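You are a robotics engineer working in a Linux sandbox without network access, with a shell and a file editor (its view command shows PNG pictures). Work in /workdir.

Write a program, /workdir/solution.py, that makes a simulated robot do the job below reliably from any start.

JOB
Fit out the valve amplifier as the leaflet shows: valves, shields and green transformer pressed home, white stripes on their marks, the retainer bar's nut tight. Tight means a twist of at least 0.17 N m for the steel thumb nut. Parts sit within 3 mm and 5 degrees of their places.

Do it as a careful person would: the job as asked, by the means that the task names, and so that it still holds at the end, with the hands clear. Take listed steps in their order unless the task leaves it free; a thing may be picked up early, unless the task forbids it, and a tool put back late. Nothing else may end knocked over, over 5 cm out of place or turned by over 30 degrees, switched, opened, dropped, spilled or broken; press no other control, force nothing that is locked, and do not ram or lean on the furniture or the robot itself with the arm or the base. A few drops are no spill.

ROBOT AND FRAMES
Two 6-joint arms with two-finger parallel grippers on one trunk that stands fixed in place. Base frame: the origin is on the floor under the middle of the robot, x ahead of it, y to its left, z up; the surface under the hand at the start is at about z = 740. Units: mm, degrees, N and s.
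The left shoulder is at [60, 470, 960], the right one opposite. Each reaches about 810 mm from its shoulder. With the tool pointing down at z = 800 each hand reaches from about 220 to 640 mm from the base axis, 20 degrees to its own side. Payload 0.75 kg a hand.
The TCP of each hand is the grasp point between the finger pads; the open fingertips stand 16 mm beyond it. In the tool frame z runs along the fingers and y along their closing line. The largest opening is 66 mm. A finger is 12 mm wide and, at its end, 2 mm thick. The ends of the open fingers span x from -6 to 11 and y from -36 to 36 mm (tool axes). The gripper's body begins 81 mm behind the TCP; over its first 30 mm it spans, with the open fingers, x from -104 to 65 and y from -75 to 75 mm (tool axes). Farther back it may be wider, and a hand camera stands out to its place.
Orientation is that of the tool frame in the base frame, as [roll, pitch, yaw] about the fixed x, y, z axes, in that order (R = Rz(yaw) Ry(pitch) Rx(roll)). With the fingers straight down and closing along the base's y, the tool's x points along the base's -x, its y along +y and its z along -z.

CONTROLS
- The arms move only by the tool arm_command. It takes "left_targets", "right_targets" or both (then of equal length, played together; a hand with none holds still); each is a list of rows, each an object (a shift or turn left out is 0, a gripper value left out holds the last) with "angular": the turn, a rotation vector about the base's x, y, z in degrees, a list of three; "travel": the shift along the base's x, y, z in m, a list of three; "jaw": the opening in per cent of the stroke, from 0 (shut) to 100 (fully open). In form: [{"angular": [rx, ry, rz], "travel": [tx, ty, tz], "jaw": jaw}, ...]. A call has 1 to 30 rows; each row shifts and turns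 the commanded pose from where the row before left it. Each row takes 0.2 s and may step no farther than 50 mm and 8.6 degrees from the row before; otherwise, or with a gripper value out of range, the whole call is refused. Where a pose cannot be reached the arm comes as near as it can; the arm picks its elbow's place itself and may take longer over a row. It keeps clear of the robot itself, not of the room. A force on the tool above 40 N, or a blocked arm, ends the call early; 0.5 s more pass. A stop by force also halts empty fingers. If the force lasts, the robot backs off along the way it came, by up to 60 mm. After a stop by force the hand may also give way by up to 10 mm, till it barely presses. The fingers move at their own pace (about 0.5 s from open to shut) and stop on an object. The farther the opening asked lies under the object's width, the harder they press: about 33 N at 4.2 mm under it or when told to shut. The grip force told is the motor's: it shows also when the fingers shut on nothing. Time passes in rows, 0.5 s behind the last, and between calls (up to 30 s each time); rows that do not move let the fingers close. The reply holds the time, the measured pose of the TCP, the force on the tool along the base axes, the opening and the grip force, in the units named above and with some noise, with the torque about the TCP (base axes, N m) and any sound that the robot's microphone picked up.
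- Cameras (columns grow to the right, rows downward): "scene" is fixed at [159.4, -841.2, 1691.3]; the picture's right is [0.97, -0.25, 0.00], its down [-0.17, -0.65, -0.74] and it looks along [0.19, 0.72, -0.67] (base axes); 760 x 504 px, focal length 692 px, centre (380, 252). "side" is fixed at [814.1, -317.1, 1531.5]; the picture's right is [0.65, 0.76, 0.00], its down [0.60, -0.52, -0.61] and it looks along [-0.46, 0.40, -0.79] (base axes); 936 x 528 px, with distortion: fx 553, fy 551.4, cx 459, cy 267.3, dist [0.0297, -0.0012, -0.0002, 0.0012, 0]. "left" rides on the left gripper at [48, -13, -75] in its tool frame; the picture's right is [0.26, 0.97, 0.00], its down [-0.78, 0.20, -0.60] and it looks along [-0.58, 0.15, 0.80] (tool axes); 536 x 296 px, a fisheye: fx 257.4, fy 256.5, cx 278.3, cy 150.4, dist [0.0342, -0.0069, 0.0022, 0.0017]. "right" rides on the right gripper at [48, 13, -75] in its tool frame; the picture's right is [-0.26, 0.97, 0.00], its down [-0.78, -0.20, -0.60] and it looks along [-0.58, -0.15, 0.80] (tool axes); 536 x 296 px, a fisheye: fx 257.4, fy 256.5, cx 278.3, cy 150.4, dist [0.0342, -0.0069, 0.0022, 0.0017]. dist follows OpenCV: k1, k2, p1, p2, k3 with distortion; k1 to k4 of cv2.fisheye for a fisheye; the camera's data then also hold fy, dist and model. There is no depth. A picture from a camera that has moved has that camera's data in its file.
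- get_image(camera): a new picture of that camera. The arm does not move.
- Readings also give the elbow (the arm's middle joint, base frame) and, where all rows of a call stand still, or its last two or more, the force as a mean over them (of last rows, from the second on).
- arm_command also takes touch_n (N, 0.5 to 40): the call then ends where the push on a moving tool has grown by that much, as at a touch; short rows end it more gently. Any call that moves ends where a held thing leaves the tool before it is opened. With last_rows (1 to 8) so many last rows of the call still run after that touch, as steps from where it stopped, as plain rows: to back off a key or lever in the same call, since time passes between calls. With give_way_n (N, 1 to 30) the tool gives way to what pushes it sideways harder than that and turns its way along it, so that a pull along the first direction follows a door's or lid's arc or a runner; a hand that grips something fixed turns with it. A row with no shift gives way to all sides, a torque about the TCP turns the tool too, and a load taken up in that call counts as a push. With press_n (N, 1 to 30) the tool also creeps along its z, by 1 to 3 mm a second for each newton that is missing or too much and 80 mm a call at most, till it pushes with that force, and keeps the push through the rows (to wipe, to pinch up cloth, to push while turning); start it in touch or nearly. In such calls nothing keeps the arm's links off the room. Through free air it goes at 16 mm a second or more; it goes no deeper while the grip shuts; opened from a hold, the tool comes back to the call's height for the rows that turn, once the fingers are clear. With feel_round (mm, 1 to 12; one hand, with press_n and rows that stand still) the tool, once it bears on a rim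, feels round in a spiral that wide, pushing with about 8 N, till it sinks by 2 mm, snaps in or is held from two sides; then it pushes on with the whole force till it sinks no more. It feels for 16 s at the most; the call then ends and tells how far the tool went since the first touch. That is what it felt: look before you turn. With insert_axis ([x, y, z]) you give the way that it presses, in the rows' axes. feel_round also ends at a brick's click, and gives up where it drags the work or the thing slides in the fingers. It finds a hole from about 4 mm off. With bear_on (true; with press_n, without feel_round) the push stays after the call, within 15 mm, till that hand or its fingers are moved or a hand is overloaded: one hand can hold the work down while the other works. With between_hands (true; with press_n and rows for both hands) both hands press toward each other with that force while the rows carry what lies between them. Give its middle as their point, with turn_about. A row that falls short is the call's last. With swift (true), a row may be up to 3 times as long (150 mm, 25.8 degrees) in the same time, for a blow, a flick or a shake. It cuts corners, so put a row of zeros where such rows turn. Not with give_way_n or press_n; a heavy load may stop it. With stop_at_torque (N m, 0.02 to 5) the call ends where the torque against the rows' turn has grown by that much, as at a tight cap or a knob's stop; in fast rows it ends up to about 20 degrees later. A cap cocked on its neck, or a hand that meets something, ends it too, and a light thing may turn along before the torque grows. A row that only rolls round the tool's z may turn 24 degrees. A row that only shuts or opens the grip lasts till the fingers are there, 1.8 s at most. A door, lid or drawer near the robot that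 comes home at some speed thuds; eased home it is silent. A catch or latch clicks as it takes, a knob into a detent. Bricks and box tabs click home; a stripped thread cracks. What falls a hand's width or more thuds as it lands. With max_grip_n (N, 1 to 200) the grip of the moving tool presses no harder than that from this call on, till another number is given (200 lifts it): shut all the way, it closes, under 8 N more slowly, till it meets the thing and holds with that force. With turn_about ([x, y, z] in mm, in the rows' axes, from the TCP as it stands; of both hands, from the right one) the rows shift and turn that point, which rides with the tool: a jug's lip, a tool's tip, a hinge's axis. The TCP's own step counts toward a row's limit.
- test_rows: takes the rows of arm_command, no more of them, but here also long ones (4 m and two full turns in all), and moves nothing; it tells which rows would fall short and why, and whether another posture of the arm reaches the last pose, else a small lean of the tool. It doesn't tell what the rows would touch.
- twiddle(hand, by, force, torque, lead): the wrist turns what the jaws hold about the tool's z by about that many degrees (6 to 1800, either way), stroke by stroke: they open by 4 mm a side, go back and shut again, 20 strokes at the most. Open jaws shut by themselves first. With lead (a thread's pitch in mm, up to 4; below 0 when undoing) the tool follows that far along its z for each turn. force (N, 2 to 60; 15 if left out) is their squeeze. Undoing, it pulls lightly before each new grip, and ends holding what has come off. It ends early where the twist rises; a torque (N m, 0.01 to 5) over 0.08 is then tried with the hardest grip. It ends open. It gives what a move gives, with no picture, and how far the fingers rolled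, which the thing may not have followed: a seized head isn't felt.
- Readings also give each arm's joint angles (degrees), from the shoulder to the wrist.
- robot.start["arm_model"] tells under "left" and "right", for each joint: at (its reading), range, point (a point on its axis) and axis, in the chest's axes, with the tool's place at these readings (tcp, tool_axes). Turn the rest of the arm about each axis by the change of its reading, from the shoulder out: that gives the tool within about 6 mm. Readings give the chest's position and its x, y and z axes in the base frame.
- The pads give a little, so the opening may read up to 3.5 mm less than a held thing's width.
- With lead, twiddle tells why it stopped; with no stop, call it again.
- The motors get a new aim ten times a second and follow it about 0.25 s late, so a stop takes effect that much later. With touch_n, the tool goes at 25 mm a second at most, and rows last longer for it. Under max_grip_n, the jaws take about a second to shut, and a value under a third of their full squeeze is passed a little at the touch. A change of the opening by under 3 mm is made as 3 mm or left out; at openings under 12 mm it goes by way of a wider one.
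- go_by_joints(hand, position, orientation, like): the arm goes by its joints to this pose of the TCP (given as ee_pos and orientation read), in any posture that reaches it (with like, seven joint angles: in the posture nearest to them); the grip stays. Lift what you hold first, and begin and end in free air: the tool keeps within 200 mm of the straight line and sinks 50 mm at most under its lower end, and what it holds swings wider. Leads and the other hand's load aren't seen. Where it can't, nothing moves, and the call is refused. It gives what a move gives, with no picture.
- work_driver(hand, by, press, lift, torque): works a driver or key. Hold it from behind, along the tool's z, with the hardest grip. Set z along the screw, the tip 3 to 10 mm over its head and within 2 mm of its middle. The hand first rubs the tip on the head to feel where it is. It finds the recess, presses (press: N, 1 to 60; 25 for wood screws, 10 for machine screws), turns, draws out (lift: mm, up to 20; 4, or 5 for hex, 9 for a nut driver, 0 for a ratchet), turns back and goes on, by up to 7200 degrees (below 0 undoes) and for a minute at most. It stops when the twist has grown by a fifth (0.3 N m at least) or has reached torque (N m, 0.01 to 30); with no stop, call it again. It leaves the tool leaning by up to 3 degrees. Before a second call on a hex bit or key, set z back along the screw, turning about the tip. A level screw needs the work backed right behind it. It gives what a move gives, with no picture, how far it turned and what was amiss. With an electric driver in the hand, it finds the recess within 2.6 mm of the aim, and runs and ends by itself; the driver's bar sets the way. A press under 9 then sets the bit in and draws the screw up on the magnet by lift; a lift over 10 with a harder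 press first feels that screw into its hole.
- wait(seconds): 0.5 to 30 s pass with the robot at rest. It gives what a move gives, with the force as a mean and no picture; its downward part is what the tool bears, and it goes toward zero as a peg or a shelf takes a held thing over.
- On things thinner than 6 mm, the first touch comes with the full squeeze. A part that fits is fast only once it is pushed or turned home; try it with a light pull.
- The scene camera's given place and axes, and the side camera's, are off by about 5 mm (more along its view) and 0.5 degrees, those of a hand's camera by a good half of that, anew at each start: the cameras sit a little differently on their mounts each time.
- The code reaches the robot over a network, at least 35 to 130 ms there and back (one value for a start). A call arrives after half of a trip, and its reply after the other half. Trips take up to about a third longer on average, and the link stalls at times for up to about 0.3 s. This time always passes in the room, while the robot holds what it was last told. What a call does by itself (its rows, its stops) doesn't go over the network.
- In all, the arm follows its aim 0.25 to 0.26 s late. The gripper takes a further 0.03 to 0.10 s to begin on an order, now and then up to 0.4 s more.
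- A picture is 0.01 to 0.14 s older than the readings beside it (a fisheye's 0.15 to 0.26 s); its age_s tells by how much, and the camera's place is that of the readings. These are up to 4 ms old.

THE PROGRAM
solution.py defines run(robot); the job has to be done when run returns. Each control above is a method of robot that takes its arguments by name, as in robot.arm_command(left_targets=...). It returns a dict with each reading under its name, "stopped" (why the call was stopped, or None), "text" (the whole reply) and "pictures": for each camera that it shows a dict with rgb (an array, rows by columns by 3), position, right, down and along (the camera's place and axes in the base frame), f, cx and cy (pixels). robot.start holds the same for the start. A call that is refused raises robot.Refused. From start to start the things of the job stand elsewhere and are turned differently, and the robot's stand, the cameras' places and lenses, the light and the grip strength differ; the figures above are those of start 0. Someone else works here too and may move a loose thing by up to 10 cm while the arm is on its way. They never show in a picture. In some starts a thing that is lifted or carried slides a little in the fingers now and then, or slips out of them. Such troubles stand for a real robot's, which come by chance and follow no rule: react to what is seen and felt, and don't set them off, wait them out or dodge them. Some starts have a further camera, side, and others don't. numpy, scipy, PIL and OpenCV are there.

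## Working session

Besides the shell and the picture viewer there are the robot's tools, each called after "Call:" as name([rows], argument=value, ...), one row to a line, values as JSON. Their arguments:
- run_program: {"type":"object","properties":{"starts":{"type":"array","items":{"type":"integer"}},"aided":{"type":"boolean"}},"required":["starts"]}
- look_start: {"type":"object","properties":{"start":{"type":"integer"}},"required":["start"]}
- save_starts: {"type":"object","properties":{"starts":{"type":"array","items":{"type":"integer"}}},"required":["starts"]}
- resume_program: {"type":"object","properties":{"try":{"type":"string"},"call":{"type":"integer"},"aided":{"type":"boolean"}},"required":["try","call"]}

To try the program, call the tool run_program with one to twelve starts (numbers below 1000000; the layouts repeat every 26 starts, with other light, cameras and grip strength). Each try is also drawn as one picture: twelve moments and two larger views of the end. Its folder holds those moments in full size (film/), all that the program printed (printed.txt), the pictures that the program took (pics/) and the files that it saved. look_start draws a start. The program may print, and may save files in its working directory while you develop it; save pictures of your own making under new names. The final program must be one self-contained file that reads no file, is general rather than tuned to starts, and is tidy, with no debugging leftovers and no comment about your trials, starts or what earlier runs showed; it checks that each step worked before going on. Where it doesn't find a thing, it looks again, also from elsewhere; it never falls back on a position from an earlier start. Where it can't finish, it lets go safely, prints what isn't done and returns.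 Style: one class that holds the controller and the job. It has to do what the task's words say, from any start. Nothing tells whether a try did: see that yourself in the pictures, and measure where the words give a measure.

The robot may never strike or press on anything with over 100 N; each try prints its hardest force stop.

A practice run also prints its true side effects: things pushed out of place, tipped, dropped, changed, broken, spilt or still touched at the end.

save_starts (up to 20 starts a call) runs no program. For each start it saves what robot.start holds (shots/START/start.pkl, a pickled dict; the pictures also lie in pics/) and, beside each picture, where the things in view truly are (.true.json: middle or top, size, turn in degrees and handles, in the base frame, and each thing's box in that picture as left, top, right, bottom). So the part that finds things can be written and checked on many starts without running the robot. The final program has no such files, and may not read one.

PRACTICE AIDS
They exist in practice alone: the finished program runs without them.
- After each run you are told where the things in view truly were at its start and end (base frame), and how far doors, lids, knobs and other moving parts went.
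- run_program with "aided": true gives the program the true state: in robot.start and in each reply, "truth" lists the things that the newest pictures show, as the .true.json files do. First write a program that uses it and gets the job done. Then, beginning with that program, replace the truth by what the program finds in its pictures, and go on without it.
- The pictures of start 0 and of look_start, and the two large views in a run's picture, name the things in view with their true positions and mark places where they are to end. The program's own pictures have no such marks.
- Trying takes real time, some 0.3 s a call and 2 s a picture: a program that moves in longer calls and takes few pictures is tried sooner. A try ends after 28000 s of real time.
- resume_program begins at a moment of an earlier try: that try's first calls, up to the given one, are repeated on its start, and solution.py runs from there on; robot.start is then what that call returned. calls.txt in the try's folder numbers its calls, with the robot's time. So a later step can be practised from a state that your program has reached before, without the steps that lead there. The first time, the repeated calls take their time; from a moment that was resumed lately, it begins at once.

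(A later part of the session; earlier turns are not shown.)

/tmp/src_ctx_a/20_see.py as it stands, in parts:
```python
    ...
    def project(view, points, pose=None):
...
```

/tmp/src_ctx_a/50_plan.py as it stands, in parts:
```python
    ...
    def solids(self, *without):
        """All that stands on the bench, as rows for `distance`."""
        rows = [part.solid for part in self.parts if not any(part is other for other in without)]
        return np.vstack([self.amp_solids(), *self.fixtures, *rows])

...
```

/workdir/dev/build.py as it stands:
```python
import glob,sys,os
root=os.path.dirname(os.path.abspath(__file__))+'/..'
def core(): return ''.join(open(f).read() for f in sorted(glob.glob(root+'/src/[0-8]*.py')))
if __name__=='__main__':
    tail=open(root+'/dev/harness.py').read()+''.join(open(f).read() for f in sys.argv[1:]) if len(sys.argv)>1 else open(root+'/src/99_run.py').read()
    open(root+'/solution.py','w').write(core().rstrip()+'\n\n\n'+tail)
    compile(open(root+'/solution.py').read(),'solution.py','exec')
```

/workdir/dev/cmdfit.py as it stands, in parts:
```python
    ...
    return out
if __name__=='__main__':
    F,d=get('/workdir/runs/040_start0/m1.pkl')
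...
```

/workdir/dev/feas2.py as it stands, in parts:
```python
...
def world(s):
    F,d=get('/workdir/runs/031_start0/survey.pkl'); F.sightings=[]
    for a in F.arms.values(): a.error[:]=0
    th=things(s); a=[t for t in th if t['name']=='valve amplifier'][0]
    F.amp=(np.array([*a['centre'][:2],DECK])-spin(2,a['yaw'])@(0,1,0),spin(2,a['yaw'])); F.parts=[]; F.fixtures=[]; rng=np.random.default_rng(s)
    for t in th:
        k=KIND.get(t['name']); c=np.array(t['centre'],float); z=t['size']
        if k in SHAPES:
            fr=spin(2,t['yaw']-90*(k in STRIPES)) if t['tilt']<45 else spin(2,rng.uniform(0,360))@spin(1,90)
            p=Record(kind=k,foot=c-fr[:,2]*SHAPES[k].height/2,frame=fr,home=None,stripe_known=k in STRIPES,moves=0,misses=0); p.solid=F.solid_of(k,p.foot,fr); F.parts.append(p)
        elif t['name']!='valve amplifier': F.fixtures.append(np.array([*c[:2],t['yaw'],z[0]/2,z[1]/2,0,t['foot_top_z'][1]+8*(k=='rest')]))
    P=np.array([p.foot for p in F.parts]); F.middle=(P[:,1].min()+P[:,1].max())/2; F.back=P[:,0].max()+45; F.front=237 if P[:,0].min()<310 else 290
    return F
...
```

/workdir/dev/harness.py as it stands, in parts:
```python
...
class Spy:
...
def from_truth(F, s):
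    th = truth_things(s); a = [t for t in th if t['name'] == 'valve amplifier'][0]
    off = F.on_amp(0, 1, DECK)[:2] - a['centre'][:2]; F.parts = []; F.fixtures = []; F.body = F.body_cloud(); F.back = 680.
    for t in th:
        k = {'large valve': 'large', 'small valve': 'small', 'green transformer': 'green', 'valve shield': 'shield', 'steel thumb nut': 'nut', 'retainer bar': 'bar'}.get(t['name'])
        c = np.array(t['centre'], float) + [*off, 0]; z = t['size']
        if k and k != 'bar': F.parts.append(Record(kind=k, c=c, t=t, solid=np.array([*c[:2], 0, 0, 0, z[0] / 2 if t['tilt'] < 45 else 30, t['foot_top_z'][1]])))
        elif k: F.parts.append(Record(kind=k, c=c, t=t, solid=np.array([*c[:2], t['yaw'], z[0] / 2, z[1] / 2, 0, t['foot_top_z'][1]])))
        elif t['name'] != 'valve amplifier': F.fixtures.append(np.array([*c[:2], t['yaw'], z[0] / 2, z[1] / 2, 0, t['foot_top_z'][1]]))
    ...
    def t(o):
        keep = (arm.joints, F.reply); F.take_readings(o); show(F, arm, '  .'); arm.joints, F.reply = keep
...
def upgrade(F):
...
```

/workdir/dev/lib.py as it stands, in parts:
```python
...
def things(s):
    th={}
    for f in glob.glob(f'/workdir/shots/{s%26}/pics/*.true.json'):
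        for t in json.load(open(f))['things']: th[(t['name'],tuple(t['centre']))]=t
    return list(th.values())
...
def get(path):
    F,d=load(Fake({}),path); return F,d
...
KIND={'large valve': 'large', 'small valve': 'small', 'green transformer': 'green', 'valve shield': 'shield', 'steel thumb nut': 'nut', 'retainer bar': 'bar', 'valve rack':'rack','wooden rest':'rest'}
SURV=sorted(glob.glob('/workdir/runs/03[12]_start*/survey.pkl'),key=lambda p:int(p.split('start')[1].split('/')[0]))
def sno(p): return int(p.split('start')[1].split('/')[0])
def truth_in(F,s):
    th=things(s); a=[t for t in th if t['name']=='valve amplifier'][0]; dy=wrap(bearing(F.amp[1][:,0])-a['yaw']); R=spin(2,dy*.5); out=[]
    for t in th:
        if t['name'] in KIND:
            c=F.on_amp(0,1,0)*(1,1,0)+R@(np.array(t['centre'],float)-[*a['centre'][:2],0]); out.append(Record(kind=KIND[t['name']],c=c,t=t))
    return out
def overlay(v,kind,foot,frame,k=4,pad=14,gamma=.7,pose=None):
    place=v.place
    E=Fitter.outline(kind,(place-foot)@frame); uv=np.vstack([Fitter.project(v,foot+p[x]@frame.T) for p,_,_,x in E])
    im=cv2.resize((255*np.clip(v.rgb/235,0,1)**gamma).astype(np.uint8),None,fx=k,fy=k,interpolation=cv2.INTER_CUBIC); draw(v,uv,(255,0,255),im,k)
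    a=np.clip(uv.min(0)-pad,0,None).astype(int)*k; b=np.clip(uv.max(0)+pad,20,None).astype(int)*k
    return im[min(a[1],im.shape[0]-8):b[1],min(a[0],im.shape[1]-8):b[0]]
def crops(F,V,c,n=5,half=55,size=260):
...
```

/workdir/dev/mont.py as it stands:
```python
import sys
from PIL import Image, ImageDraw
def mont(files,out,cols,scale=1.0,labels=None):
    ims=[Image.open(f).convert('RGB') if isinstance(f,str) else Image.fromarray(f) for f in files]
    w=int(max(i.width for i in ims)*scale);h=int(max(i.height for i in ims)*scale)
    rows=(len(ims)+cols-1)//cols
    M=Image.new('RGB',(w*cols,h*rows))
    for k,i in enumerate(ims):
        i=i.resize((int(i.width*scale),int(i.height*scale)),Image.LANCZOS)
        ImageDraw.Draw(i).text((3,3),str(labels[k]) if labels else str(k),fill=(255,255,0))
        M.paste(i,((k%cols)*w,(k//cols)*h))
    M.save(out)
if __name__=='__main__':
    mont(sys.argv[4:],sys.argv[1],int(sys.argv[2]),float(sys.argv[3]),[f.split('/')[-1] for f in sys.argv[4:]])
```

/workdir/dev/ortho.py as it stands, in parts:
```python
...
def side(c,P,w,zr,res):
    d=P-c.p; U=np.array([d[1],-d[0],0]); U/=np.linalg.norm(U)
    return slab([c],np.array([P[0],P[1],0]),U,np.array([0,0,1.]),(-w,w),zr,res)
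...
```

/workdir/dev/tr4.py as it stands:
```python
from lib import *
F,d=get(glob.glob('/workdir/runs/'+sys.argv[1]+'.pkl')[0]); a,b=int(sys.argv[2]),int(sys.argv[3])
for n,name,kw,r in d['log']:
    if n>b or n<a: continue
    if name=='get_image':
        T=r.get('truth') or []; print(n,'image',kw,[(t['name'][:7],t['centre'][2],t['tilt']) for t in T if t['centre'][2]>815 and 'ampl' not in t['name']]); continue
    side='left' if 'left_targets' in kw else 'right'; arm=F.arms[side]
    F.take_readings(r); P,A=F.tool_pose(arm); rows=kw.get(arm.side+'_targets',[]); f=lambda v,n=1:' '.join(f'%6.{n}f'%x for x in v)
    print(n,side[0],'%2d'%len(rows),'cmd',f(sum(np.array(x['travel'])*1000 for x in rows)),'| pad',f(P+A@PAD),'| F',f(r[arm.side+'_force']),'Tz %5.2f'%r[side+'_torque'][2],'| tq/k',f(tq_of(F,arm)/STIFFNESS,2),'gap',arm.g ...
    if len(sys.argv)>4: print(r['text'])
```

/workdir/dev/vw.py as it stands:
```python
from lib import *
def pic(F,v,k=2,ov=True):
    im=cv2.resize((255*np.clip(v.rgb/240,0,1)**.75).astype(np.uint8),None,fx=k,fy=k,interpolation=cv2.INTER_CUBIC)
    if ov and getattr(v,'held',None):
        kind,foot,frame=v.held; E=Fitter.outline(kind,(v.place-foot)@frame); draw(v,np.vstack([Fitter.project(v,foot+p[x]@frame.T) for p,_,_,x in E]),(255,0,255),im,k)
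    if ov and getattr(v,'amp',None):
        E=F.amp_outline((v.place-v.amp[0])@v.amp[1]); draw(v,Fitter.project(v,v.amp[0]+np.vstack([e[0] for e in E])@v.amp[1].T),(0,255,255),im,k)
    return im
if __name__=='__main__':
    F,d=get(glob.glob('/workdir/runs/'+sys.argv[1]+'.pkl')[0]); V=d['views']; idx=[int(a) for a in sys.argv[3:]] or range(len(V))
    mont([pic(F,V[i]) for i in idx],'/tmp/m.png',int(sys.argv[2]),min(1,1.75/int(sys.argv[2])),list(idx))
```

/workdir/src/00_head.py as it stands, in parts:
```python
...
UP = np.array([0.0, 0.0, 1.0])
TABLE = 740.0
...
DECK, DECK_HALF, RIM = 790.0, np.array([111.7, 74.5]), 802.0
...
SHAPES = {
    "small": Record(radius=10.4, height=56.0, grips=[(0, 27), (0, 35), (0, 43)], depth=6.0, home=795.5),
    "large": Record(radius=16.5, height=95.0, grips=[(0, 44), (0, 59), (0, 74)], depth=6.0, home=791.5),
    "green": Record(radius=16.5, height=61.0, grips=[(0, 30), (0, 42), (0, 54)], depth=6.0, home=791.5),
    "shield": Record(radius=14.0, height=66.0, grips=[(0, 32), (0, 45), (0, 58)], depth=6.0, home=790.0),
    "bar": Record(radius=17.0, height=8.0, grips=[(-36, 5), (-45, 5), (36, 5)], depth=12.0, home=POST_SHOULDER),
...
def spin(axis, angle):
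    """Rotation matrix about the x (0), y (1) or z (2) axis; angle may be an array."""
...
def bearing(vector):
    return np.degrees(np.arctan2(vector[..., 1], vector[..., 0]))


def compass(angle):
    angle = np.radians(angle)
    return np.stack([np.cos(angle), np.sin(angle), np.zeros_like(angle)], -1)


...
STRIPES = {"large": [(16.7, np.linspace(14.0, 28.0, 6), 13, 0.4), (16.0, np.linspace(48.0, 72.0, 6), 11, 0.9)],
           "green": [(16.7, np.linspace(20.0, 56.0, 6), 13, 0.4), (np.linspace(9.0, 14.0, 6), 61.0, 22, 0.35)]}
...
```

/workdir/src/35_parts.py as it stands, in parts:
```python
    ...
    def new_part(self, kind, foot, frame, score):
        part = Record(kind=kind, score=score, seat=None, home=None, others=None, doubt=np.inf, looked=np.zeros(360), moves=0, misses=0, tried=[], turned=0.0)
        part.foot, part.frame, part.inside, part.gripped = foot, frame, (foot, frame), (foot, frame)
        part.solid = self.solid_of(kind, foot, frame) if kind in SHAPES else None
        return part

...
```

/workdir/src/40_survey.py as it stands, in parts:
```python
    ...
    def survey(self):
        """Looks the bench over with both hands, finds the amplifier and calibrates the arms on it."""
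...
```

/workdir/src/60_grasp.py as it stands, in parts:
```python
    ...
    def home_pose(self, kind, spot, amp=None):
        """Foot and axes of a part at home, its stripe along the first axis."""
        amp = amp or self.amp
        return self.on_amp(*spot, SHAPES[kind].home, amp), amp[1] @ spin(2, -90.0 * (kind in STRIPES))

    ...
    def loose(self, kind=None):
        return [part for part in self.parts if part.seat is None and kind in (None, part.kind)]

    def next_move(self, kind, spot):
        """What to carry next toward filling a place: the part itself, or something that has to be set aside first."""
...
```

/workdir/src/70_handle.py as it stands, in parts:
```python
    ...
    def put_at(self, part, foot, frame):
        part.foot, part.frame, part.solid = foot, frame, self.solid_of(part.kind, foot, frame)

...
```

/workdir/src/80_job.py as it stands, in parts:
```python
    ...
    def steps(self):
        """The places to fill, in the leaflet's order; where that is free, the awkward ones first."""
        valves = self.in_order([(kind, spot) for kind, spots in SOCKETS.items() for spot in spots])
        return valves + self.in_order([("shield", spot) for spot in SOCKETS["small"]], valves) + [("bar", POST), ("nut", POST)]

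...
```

```bash
cd /workdir; cat src/20_see.py
```

```text
    # ---------------------------------------------------------------- pictures

    def look(self, arm):
        return self.make_view(arm, self.robot.get_image(camera=arm.side)["pictures"][arm.side])

    def make_view(self, arm, picture):
        left, _, right = np.linalg.svd(np.array([picture[key] for key in ("right", "down", "along")], float).T)
        place, axes = self.forward(arm, arm.joints)[:2]
        view = Record(arm=arm, joints=arm.joints.copy(), gap=arm.gap, rgb=picture["rgb"], layers={},
                      mount=((np.array(picture["position"], float) - place) @ axes, axes.T @ left @ right),
                      focal=np.array([picture["f"], picture.get("fy", picture["f"])]),
                      centre=np.array([picture["cx"], picture["cy"]]) - 0.5, lens=np.array(picture["dist"], float))
        arm.mount, arm.view = arm.mount or view.mount, view
        self.place_view(view)
        return view

    @staticmethod
    def mounted(arm, mount=None):
        """Place and axes of a hand's camera in its tool frame."""
        place, axes = mount or arm.mount
        return place + axes @ arm.error[9:12], axes @ twist(arm.error[12:15])

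    def place_view(self, view):
        view.tool = self.tool_pose(view.arm, view.joints)
        place, axes = self.mounted(view.arm, view.mount)
        view.place, view.axes = view.tool[0] + view.tool[1] @ place, view.tool[1] @ axes

    @staticmethod
    def project(view, points, pose=None):
        place, axes = pose or (view.place, view.axes)
        seen = ((points - place).reshape(-1, 3) @ axes).reshape(np.broadcast_shapes(np.shape(points), np.shape(place)))
        off_axis = np.hypot(seen[..., 0], seen[..., 1]) + 1e-9
        angle = np.arctan2(off_axis, seen[..., 2])
        square, k = np.minimum(angle * angle, 2.0), view.lens
        bent = angle * (1 + square * (k[0] + square * (k[1] + square * (k[2] + square * k[3]))))
        return seen[..., :2] * (bent / off_axis)[..., None] * view.focal + view.centre

    @staticmethod
    def rays(view, pixels):
        flat = (np.asarray(pixels, float) - view.centre) / view.focal
        angle = bent = np.linalg.norm(flat, axis=-1) + 1e-12
        for _ in range(6):
            square, k = angle * angle, view.lens
            angle = bent / (1 + square * (k[0] + square * (k[1] + square * (k[2] + square * k[3]))))
        return np.concatenate([flat * (np.sin(angle) / bent)[..., None], np.cos(angle)[..., None]], -1) @ view.axes.T

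    def on_level(self, view, pixels, height):
        rays = self.rays(view, pixels)
        return view.place + rays * ((height - view.place[2]) / np.minimum(rays[..., 2:], -0.05))

    @staticmethod
    def sample(image, pixels):
        """Reads a picture between its pixels; outside of it all is zero."""
        flat = np.clip(pixels, -9.0, 9999.0).astype(np.float32).reshape(-1, 2)
        padded = np.concatenate([flat, np.zeros((-len(flat) % 512 or 512, 2), np.float32)]).reshape(-1, 512, 2)
        values = cv2.remap(image, padded, None, cv2.INTER_LINEAR).reshape((-1,) + image.shape[2:])
        return values[:len(flat)].reshape(pixels.shape[:-1] + image.shape[2:])

    @staticmethod
    def finger_points(gap, sections=FINGER_SECTIONS):
        """Corners of both fingers' cross sections in the tool frame."""
        one = np.array([[x, gap / 2 + y, z] for z, x0, x1, y0, y1 in sections for x in (x0, x1) for y in (y0, y1)])
        return one, one * (1, -1, 1)

    def open_area(self, view):
        """One where the picture shows the room, zero on the fingers and outside of the lens."""
        mask = np.ones(view.rgb.shape[:2], np.uint8)
        for finger in self.finger_points(view.gap):
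            corners = self.project(view, finger, self.mounted(view.arm, view.mount))
            for first in range(0, len(corners) - 4, 4):
                cv2.fillConvexPoly(mask, cv2.convexHull(np.rint(corners[first:first + 8]).astype(np.int32)), 0)
        rows, columns = np.indices(mask.shape)
        mask[np.hypot(columns - view.centre[0], rows - view.centre[1]) > 1.04 * view.focal[0]] = 0
        return cv2.erode(mask, np.ones((5, 5), np.uint8), borderValue=0).astype(np.float32)

    def layer(self, view, name):
        """A picture's colour measures, with the table's grey taken as white of brightness one."""
        if name not in view.layers:
            if name == "open":
                value = self.open_area(view)
            elif name == "grey":
                value = self.table_colour(view)
            else:
                colour = cv2.GaussianBlur(view.rgb / self.layer(view, "grey"), (0, 0), 0.6)
                red, green, blue = cv2.split(colour)
                total = red + green + blue + 0.15
                value = {"light": lambda: total / 3.15,
                         "any": lambda: np.sqrt(colour + 0.05),
                         "vivid": lambda: 3.0 * np.ptp(colour, axis=2) / total + np.maximum(0.6 - total / 3.15, 0.0),
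                         "white": lambda: np.minimum(np.minimum(red, green), blue),
                         "red": lambda: 3.0 * (red - green - 1.5 * np.maximum(green - blue, 0.0)) / total,
                         "green": lambda: 3.0 * (green - red - np.maximum(blue - 0.8 * green, 0.0)) / total,
                         "warm": lambda: 3.0 * (red - blue) / total}[name]()
            view.layers[name] = value
        return view.layers[name]

    def table_colour(self, view):
        """The commonest greyish colour among the pixels that look at the bench."""
        rows, columns = np.mgrid[0:view.rgb.shape[0]:4, 0:view.rgb.shape[1]:4]
        spots = self.on_level(view, np.stack([columns, rows], -1), TABLE)
        colours = cv2.blur(view.rgb.astype(np.float32), (3, 3))[::4, ::4]
        usable = (self.layer(view, "open")[::4, ::4] > 0) & (np.ptp(colours, axis=2) < 0.36 * colours.max(2)) & (colours.max(2) > 50)
        bench = usable & (spots[..., 0] > 245) & (spots[..., 0] < 650) & (np.abs(spots[..., 1] - self.middle) < 215)
        if bench.sum() < 300:
            return view.arm.grey
        colours = colours[bench]
        logs = np.log(colours)
        tint = np.column_stack([logs[:, 1] / 0.2, (logs[:, 0] - logs[:, 2]) / 0.05, (logs[:, 0] - logs[:, 1]) / 0.04])
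        seeds = tint[::len(tint) // 60]
        alike = np.linalg.norm(tint - seeds[:, None], axis=2) < 1.2
        view.arm.grey = np.median(colours[alike[alike.sum(1).argmax()]], axis=0)
        return view.arm.grey

    def find_edges(self, image, pixels, normals, reach, least):
        """Along each normal, where the picture falls most steeply; and whether it does so clearly."""
        steps = np.arange(-reach - 1.0, reach + 1.01, 0.5)
        profile = self.sample(image, pixels[:, None] + steps[:, None] * normals[:, None])
        fall = profile[:, :-2] - profile[:, 2:]
        fall = fall if image.ndim == 2 else np.linalg.norm(fall, axis=2)
        steps = steps[1:-1]
        best = np.clip(np.argmax(fall * np.exp(-0.4 * (steps / reach) ** 2), axis=1), 1, len(steps) - 2)
        before, peak, after = (fall[np.arange(len(best)), best + shift] for shift in (-1, 0, 1))
        fine = np.clip(0.5 * (before - after) / np.minimum(before - 2 * peak + after, -1e-6), -1, 1)
        return pixels + normals * (steps[best] + 0.5 * fine)[:, None], (peak > least) & (peak >= 0.93 * np.maximum(before, after))

    def trace(self, view, points, outward, name, least, reach, pose=None, masked=True):
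        """Finds the edges that belong to outline points, on which a layer falls in the outward direction."""
        along, across = outward
        pixels = self.project(view, points, pose)
        tangents = unit(self.project(view, points + 0.1 * along, pose) - pixels)
        normals = tangents[:, ::-1] * (1, -1)
        normals *= np.sign(np.sum(normals * (self.project(view, points + 0.1 * across, pose) - pixels), axis=1))[:, None]
        image = self.layer(view, name.lstrip("-"))
        found, clear = self.find_edges(-image if name[0] == "-" else image, pixels, normals, reach, least)
        usable = self.layer(view, "open") if masked else np.ones(image.shape[:2], np.float32)
        shown = self.sample(usable, pixels) > 0.99
        return found, normals, clear & shown & (self.sample(usable, found + normals) > 0.99), shown

    def edge_misses(self, tracks, place, axes):
        """By how many pixels the outline points of a thing at this pose miss the edges found for them."""
        return np.concatenate([np.sum((self.project(view, place + points @ axes.T) - found) * normals, axis=1) for view, points, found, normals in tracks])

    @staticmethod
    def adjust(misfit, start, mean, spread, noise, rounds=3):
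        """Robust least squares with a prior; gives the values, the data's information and the misfits."""
        values = np.array(start, float)
        for _ in range(rounds):
            misses = misfit(values)
            slopes = np.column_stack([(misfit(values + step) - misses) / 0.01 for step in 0.01 * np.eye(len(values))])
            change = np.zeros(len(values))
            for _ in range(4):
                weights = 1.0 / (noise ** 2 + (misses + slopes @ change) ** 2 / 2.0)
                information = slopes.T @ (slopes * weights[:, None])
                change = np.linalg.solve(information + np.diag(spread ** -2.0), (mean - values) / spread ** 2 - slopes.T @ (weights * misses))
            values = values + change
        return values, information, misfit(values)
```

```bash
cd /workdir/runs; cut -c1-260 044_start4/printed.txt | awk '/====/{n++} n<3' | head -60; cd ../dev; export PYTHONPATH=$PYTHONPATH:.; python3 vw.py '044_start4/m3' 2; python3 -c "
from lib import *
for s in (1,4,6,14,15,17,18):
  print(s,[(t['name'][:9],t['centre'],t['yaw'],t['tilt'],t['size']) for t in things(s) if t['tilt']>10])
"
```

```text
dump survey call 67 t 79.8
  #67 read_stripe(0) doubt 8.1 dir -158.7 true (-159.0, 0)
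  #67 read_stripe(0) doubt 7.0 dir -100.1 true (-102.0, 0)
  #67 read_stripe(0) doubt inf dir -0.8 true (-125.0, 0)
  #67 take_stock(0) bar[314.,-210.,751.]1.11 green[393.,-202.,751.]1.19 large[579.,-44.,740.]1.19 large[627.,-194.,740.]1.12 shield[319.,23.,739.]1.25 shield[340.,-70.,739.]1.24 shield[306.,78.,739.]1.23 small[574.,10.,741.]1.26 small[270.,-28.,741.]1.04 small
dump m0 call 67 t 79.8
  #67 next_move(0) ==== small (26.0, -41.0): small at [270.,-28.,741.] left merit 10.5 lean 15 head -143 h 43 aside None t 80
  #70 confirm(0) v0 score 0.92 moved [0.3,-0.3,-0.6] z 740.0 tilt [-0.,-0.]
  #77 confirm(0) v1 score 1.00 moved [0.6,0.5,1.2] z 741.2 tilt [0.,-0.]
  #82 inspect(1) v2 share 0.65/0.69 change [-0.,0.6,-0.3,-0.3,-0.] gap 19.4
  #85 inspect(1) v3 share 0.54/0.73 change [0.,-0.6,0.3,0.1,-0.] gap 19.4 SLIP [-0.7,0.6,0.1]
  #85 sight_again(0) fit 0.73 share 0.91 n 167 off [0.1,-0.7,0.4] [0.2,-0.3,0.1] | true-est (tool x,y,z) [1.6,-1.6,-2.1] tilt 0 est [0.7,-2.9]
  #87 inspect(1) v4 share 0.78/0.71 change [0.2,-0.9,1.2,0.2,0.] gap 19.4
  #87 sight_again(0) fit 0.71 share 0.88 n 294 off [0.1,-0.5,0.3] [0.3,-0.4,0.2] | true-est (tool x,y,z) [1.4,-0.8,-2.8] tilt 2 est [-0.3,-0.2]
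  #92 aim_over(4) [1.2,-0.5,4.3]
  #97 touch_down(5) [-0.8,0.6,1.7]
  #104 seek(7) False [-0.1,0.4,-1.8]
  #106 touch_down(2) [0.1,-0.1,1.9]
   HEARD 110 ['heard: snap']
  #110 press(4) True [-1.3,-0.2,-2.1]
  #113 advance(46) state vaam:822/-89 smva:824
dump m1 call 113 t 172.4
  #113 next_move(0) ==== small (-26.0, -41.0): small at [574.,10.,741.] left merit 2.0 lean 40 head -75 h 35 aside None t 172
  #116 confirm(0) v0 score 0.87 moved [1.,-1.,-0.6] z 740.0 tilt [0.1,0.]
  #123 confirm(0) v1 score 0.93 moved [-0.1,0.2,0.1] z 740.2 tilt [0.1,0.1]
  #127 inspect(1) v2 share 0.67/0.47 change [0.,0.8,0.6,-0.2,0.] gap 19.4
  #129 inspect(1) v3 share 0.58/0.46 change [0.,0.5,0.4,-0.2,0.] gap 19.4
  #129 sight_again(0) fit 0.46 share 0.90 n 128 off [0.3,0.4,-0.4] [-0.,-0.2,0.] | true-est (tool x,y,z) [-0.4,-0.2,-1.2] tilt 1 est [-0.2,-0.]
  #131 inspect(1) v4 share 0.57/0.58 change [-0.,0.4,0.6,-0.,0.] gap 19.4
  #131 sight_again(0) fit 0.58 share 0.89 n 225 off [0.4,0.2,-0.3] [-0.,-0.3,0.1] | true-est (tool x,y,z) [-0.2,-0.,-1.2] tilt 1 est [-0.,-0.3]
  #133 aim_over(1) [1.5,-0.6,4.5]
  #135 touch_down(2) [-0.7,-0.2,0.1]
  #137 touch_down(2) [0.9,-1.3,2.6]
  #139 touch_down(2) [0.4,-1.6,1.8]
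   HEARD 144 ['heard: snap']
  #144 press(5) True [0.1,0.4,-2.1]
  #147 advance(34) state vaam:822/-89 smva:824 smva:824
dump m2 call 147 t 242.8
1 [('small val', [555.0, 6.0, 751.0], -25.0, 90, [21.0, 21.0, 56.0])]
4 [('small val', [323.0, -129.0, 750.0], -164.0, 90, [21.0, 21.0, 56.0])]
6 [('small val', [611.0, -5.0, 750.0], 80.0, 90, [21.0, 21.0, 56.0]), ('small val', [406.0, -135.0, 750.0], 92.0, 90, [21.0, 21.0, 56.0]), ('small val', [394.0, -23.0, 751.0], 39.0, 90, [21.0, 21.0, 56.0])]
14 [('small val', [389.0, -169.0, 750.0], -113.0, 90, [21.0, 21.0, 56.0])]
15 [('small val', [382.0, -224.0, 750.0], 128.0, 90, [21.0, 21.0, 56.0])]
17 [('small val', [530.0, -227.0, 752.0], 7.0, 84, [21.0, 21.0, 56.0])]
18 [('small val', [338.0, 37.0, 750.0], 60.0, 90, [21.0, 21.0, 56.0])]
```

View /tmp/m.png

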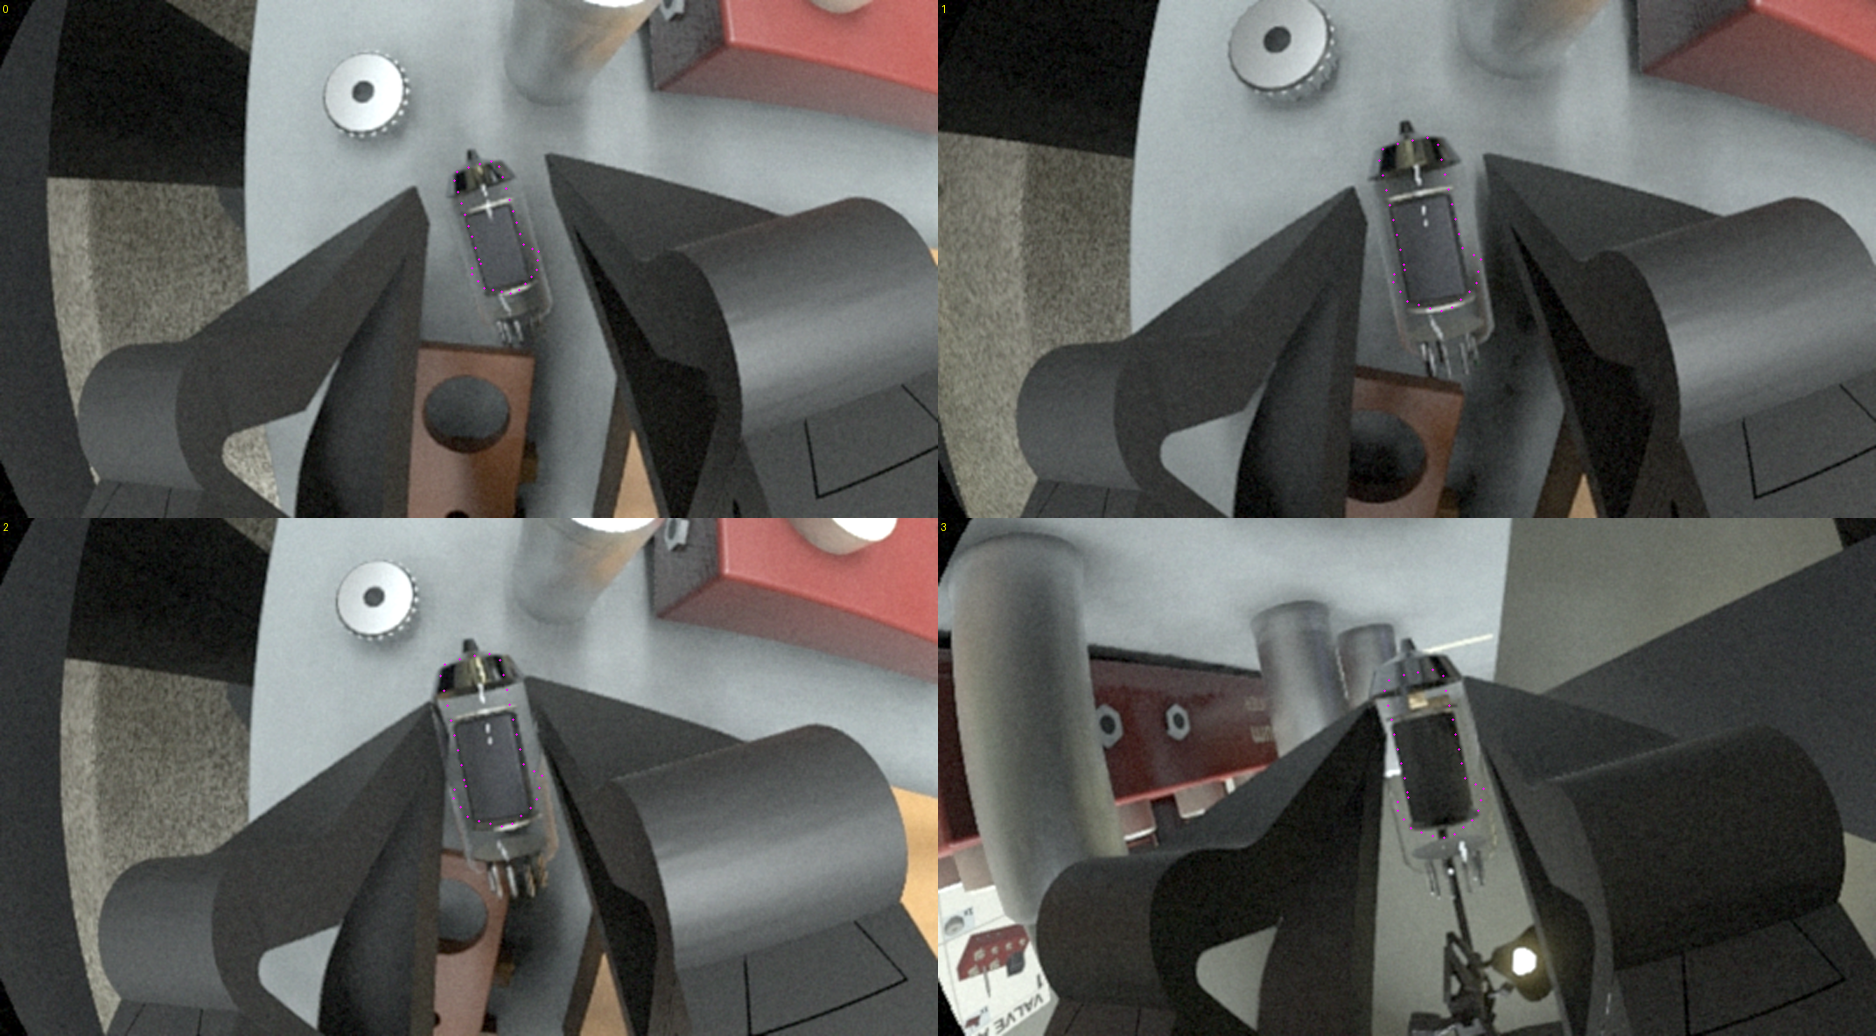

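```bash
cd /workdir/dev; export PYTHONPATH=$PYTHONPATH:.; cat > /tmp/a.py <<'E'
from lib import *
F,d=get('/workdir/runs/044_start4/m3.pkl'); V=d['views']; ims=[]
for v in V:
    k,foot,frame=v.held; print(foot,frame[:,2], F.project(v,np.array([foot,foot+56*frame[:,2]])))
    ims.append(overlay(v,k,foot,frame,6,30))
mont(ims,'/tmp/m.png',4,1)
E
python3 /tmp/a.py
```

```text
[315.52 -90.44 750.17] [ 0.32 -0.95  0.01] [[260.44  63.15]
 [295.02 171.88]]
[315.1  -90.57 750.35] [ 0.33 -0.95  0.01] [[257.5   41.43]
 [291.16 183.31]]
[315.38 -90.97 784.14] [ 0.31 -0.95  0.  ] [[257.83  39.87]
 [290.19 182.22]]
[274.95 -27.11 762.66] [0. 0. 1.] [[261.26  48.85]
 [292.3  188.48]]
```

View /tmp/m.png

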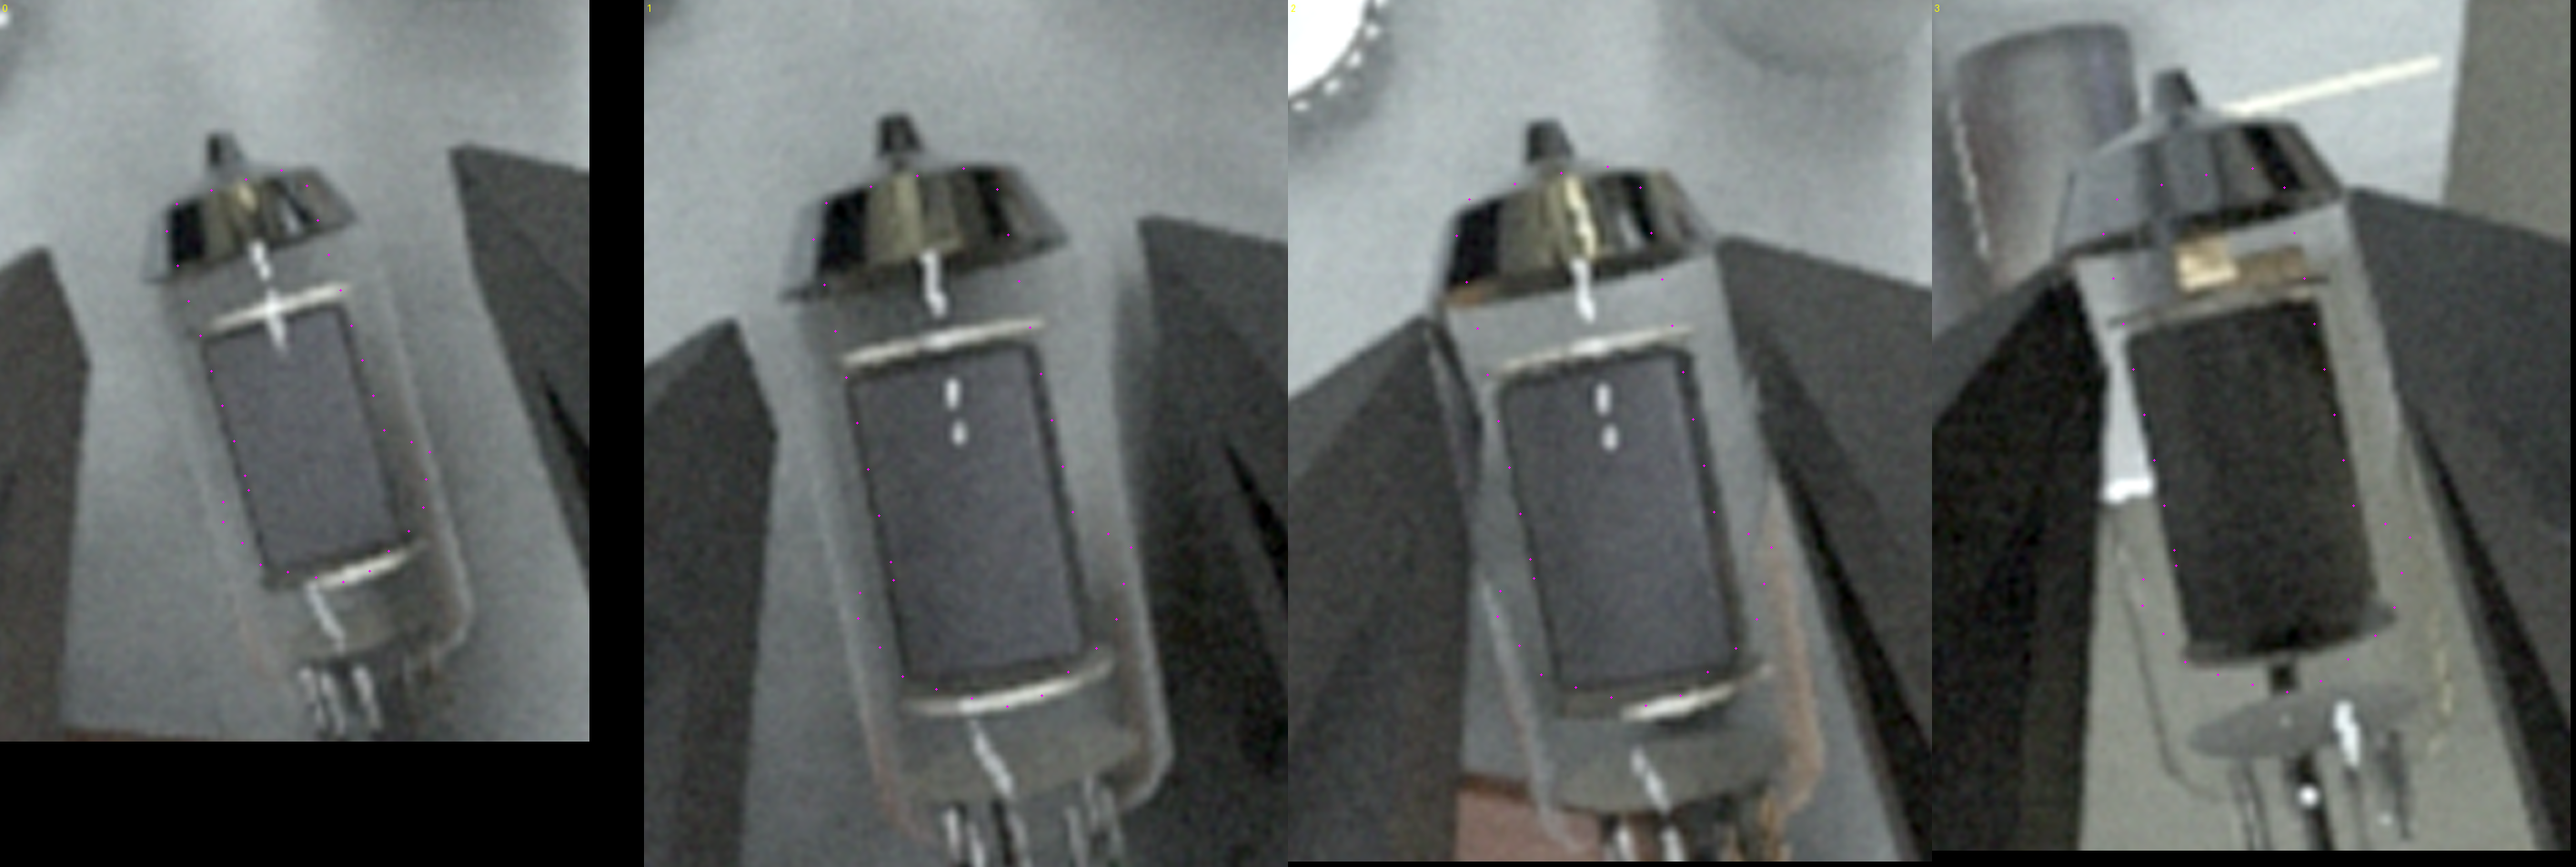

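```bash
cd /workdir/dev; export PYTHONPATH=$PYTHONPATH:.; python3 tr4.py '044_start4/m4' 172 174 1 | cut -c1-330 | grep -v "^left_\|chest\|torque\|gripper\|elbow" | head -50; cat > /tmp/a.py <<'E'
from lib import *
ims=[]
for s in (1,6,14,15,17,18):
    F,d=get([p for p in SURV if sno(p)==s][0]); V=d['views']
    T=[t for t in truth_in(F,s) if t.t['tilt']>45]
    for t in T:
        c=t.c.copy(); c[2]=750
        ims.append(crops(F,V,c,1,90,440)[0])
mont(ims,'/tmp/m.png',4,1)
E
python3 /tmp/a.py
```

```text
172 l  1 cmd    0.0    0.0    0.0 | pad  364.5  431.1 1077.5 | F    4.0   -1.8    0.9 Tz  0.05 | tq/k  -0.10  -0.45   0.02   0.11  -0.08  -0.07 gap 44.4  
t: 300.8
right_ee_pos: [291.5, -37.7, 829.6]
right_orientation: [162.6, 63.9, -113.3]
right_force: [4.8, 4.9, -8.6]
right_mean force: [3.66, 4.5, -9.44]
right_joint angles: [49.0, 31.3, 0.0, 123.7, 131.3, 46.5, -151.2]
left joints allow a turn about the tool's z of: [180.0, -160.0]
173 r  6 cmd   -7.1   -2.6  179.0 | pad  280.8  -30.8  992.9 | F    0.5    0.0   -6.9 Tz  0.29 | tq/k  -0.07  -0.88  -0.27  -0.03  -0.45  -0.02 gap 28.5  
t: 302.6
right_ee_pos: [285.7, -39.2, 1002.0]
right_orientation: [160.9, 63.3, -113.7]
right_force: [0.5, 0.0, -6.9]
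right_joint angles: [49.0, 4.5, 0.0, 119.5, 94.4, 34.4, -104.7]
right joints allow a turn about the tool's z of: [280.0, -70.0]
174 r 25 cmd   86.2 -394.0   68.4 | pad  469.7 -153.0 1058.3 | F    3.3    0.3   -2.3 Tz  0.29 | tq/k   0.11  -0.45  -0.03  -0.05  -0.43  -0.06 gap 28.5  
t: 305.0
right_ee_pos: [468.1, -161.2, 1064.2]
right_orientation: [-170.5, 66.6, -131.9]
right_force: [3.3, 0.3, -2.3]
right_joint angles: [36.7, -1.3, 0.0, 114.7, 104.5, 1.0, -109.0]
right hand out of reach, approached as far as the arm can: row 9 (row 9: the arm can't take that pose from this posture; short by 19.0 mm and 4.0 degrees)
right joints allow a turn about the tool's z of: [350.0, -150.0]
```

View /tmp/m.png

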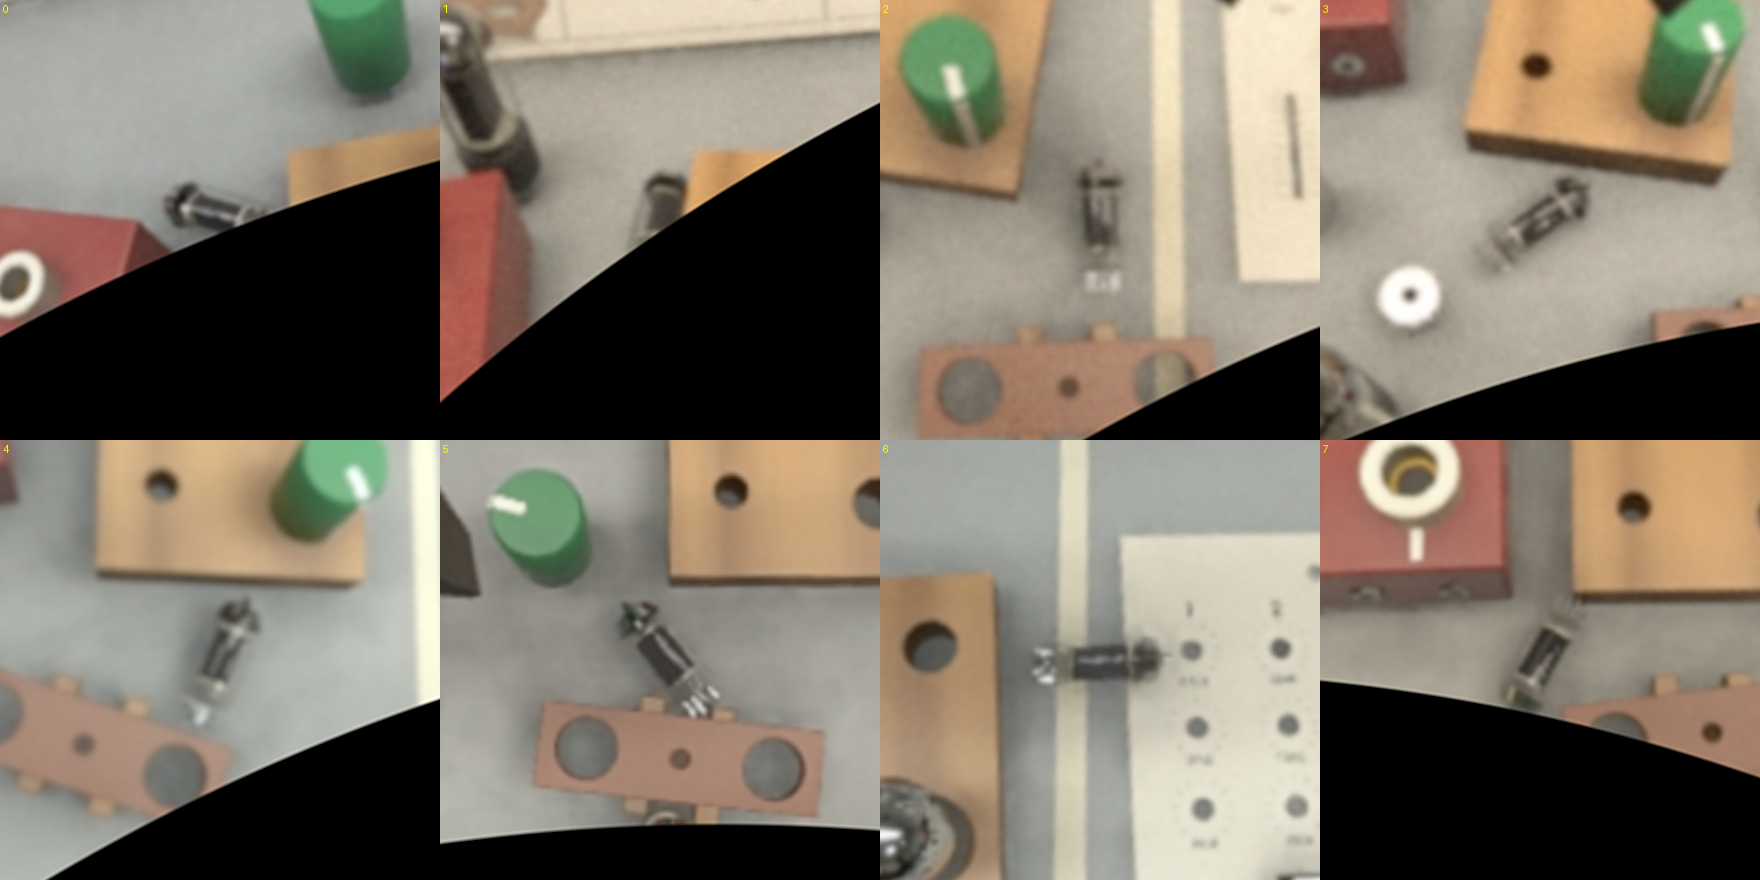

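```bash
cd /workdir/dev; export PYTHONPATH=$PYTHONPATH:.; cat > feas3.py <<'E'
from lib import *
DIRS={(1,555):65,(4,323):106,(6,611):-10,(6,406):2,(6,394):-51,(14,389):-23,(15,382):38,(17,530):-83,(18,338):150}
def world(s,flip=False):
    F,d=get('/workdir/runs/031_start0/survey.pkl'); F.sightings=[]; F.parts=[]; upgrade(F); F.field[:]=99
    for a in F.arms.values(): a.error[:]=0
    th=things(s); a=[t for t in th if t['name']=='valve amplifier'][0]
    F.amp=(np.array([*a['centre'][:2],DECK])-spin(2,a['yaw'])@(0,1,0),spin(2,a['yaw'])); F.fixtures=[]
    for t in th:
        k=KIND.get(t['name']); c=np.array(t['centre'],float); z=t['size']
        if k in SHAPES:
            fr=spin(2,t['yaw']-90*(k in STRIPES)) if t['tilt']<45 else spin(2,DIRS[s,int(c[0])]+180*flip)@spin(1,90)
            p=F.new_part(k,c-fr[:,2]*SHAPES[k].height/2,fr,1.); p.doubt=3. if k in STRIPES else np.inf; F.parts.append(p)
        elif k=='rest': F.fixtures.append(np.array([*c[:2],t['yaw'],z[0]/2,z[1]/2,0,TABLE+20]))
        elif t['name']!='valve amplifier': F.fixtures.append(np.array([*c[:2],t['yaw'],z[0]/2,z[1]/2,0,t['foot_top_z'][1]]))
    P=np.array([p.foot for p in F.parts]); F.middle=(P[:,1].min()+P[:,1].max())/2; F.back=P[:,0].max()+45; F.front=237 if P[:,0].min()<310 else 290
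    return F
def plot(F,k=1.3):
    im=np.full((int(520*k),int(600*k),3),255,np.uint8)
    px=lambda p:(int((F.middle+300-p[1])*k),int((720-p[0])*k))
    for r in F.solids():
        R=spin(2,r[2])[:2,:2]; pts=np.array([px(r[:2]+R@(np.array([sx*r[3],sy*r[4]])+r[5]*compass(np.array(a))[:2])) for sx,sy,a0 in ((1,1,0),(-1,1,90),(-1,-1,180),(1,-1,270)) for a in np.arange(a0,a0+91.,30)])
        cv2.polylines(im,[pts],True,(0,0,0))
    for p in F.parts:
        cv2.putText(im,p.kind[:2],px(p.foot),0,.45,(200,0,0)); cv2.line(im,px(p.foot),px(p.foot+p.frame[:,2]*56),(0,0,255))
    cv2.line(im,px((F.front,-900)),px((F.front,900)),(0,160,0))
    return im
def simulate(F):
    out=[]; worst=99
    for k,q in F.steps():
        if not F.loose(k): out.append(k+' none'); continue
        for _ in range(8):
            m=F.next_move(k,q); p=m.part; ax=p.frame.T@m.axes; lean=np.degrees(np.arctan2(np.cross(ax[:, 1], UP) @ ax[:, 2], -ax[2, 2]))
            out.append('%s%s%s%s %.0f/%.0f'%('>' if m.aside else '',p.kind[:2],'_'*int(p.frame[2,2]<.7),m.arm.side[0].upper(),m.merit,lean)); worst=min(worst,m.merit)
            F.put_at(p,*(m.aside or F.home_pose(k,q))); p.moves+=1
            if not m.aside: p.home=p.seat=q; break
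    return worst,out
if __name__=='__main__':
  for s in map(int,sys.argv[1:]):
    t0=time.process_time(); F=world(s%100,s>=100); worst,out=simulate(F)
    print(s,'%.0fs yaw%.0f WORST %.1f'%(time.process_time()-t0,bearing(F.amp[1][:,0]),worst),' | '.join(out),flush=True)
E
(python3 feas3.py 0 1 2 3 4 5 6 7 8 9 10 11 12 > /tmp/f1.txt &  python3 feas3.py 13 14 15 16 17 18 19 20 21 22 23 24 25 > /tmp/f2.txt; wait); cat /tmp/f1.txt /tmp/f2.txt; python3 -c "
from feas3 import *
mont([plot(world(s)) for s in (1,3,6,10,12,15)],'/tmp/m.png',3,.8,[1,3,6,10,12,15])"
```

```text
Traceback (most recent call last):
  File "/workdir/dev/feas3.py", line 39, in <module>
    t0=time.process_time(); F=world(s%100,s>=100); worst,out=simulate(F)
                              ~~~~~^^^^^^^^^^^^^^
  File "/workdir/dev/feas3.py", line 4, in world
    F,d=get('/workdir/runs/031_start0/survey.pkl'); F.sightings=[]; F.parts=[]; upgrade(F); F.field[:]=99
                                                                                ~~~~~~~^^^
  File "<string>", line 252, in upgrade
IndexError: list index out of range
Traceback (most recent call last):
  File "/workdir/dev/feas3.py", line 39, in <module>
    t0=time.process_time(); F=world(s%100,s>=100); worst,out=simulate(F)
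                              ~~~~~^^^^^^^^^^^^^^
  File "/workdir/dev/feas3.py", line 4, in world
    F,d=get('/workdir/runs/031_start0/survey.pkl'); F.sightings=[]; F.parts=[]; upgrade(F); F.field[:]=99
                                                                                ~~~~~~~^^^
  File "<string>", line 252, in upgrade
IndexError: list index out of range
Traceback (most recent call last):
  File "<string>", line 3, in <module>
    mont([plot(world(s)) for s in (1,3,6,10,12,15)],'/tmp/m.png',3,.8,[1,3,6,10,12,15])
               ~~~~~^^^
  File "/workdir/dev/feas3.py", line 4, in world
    F,d=get('/workdir/runs/031_start0/survey.pkl'); F.sightings=[]; F.parts=[]; upgrade(F); F.field[:]=99
                                                                                ~~~~~~~^^^
  File "<string>", line 252, in upgrade
IndexError: list index out of range
```

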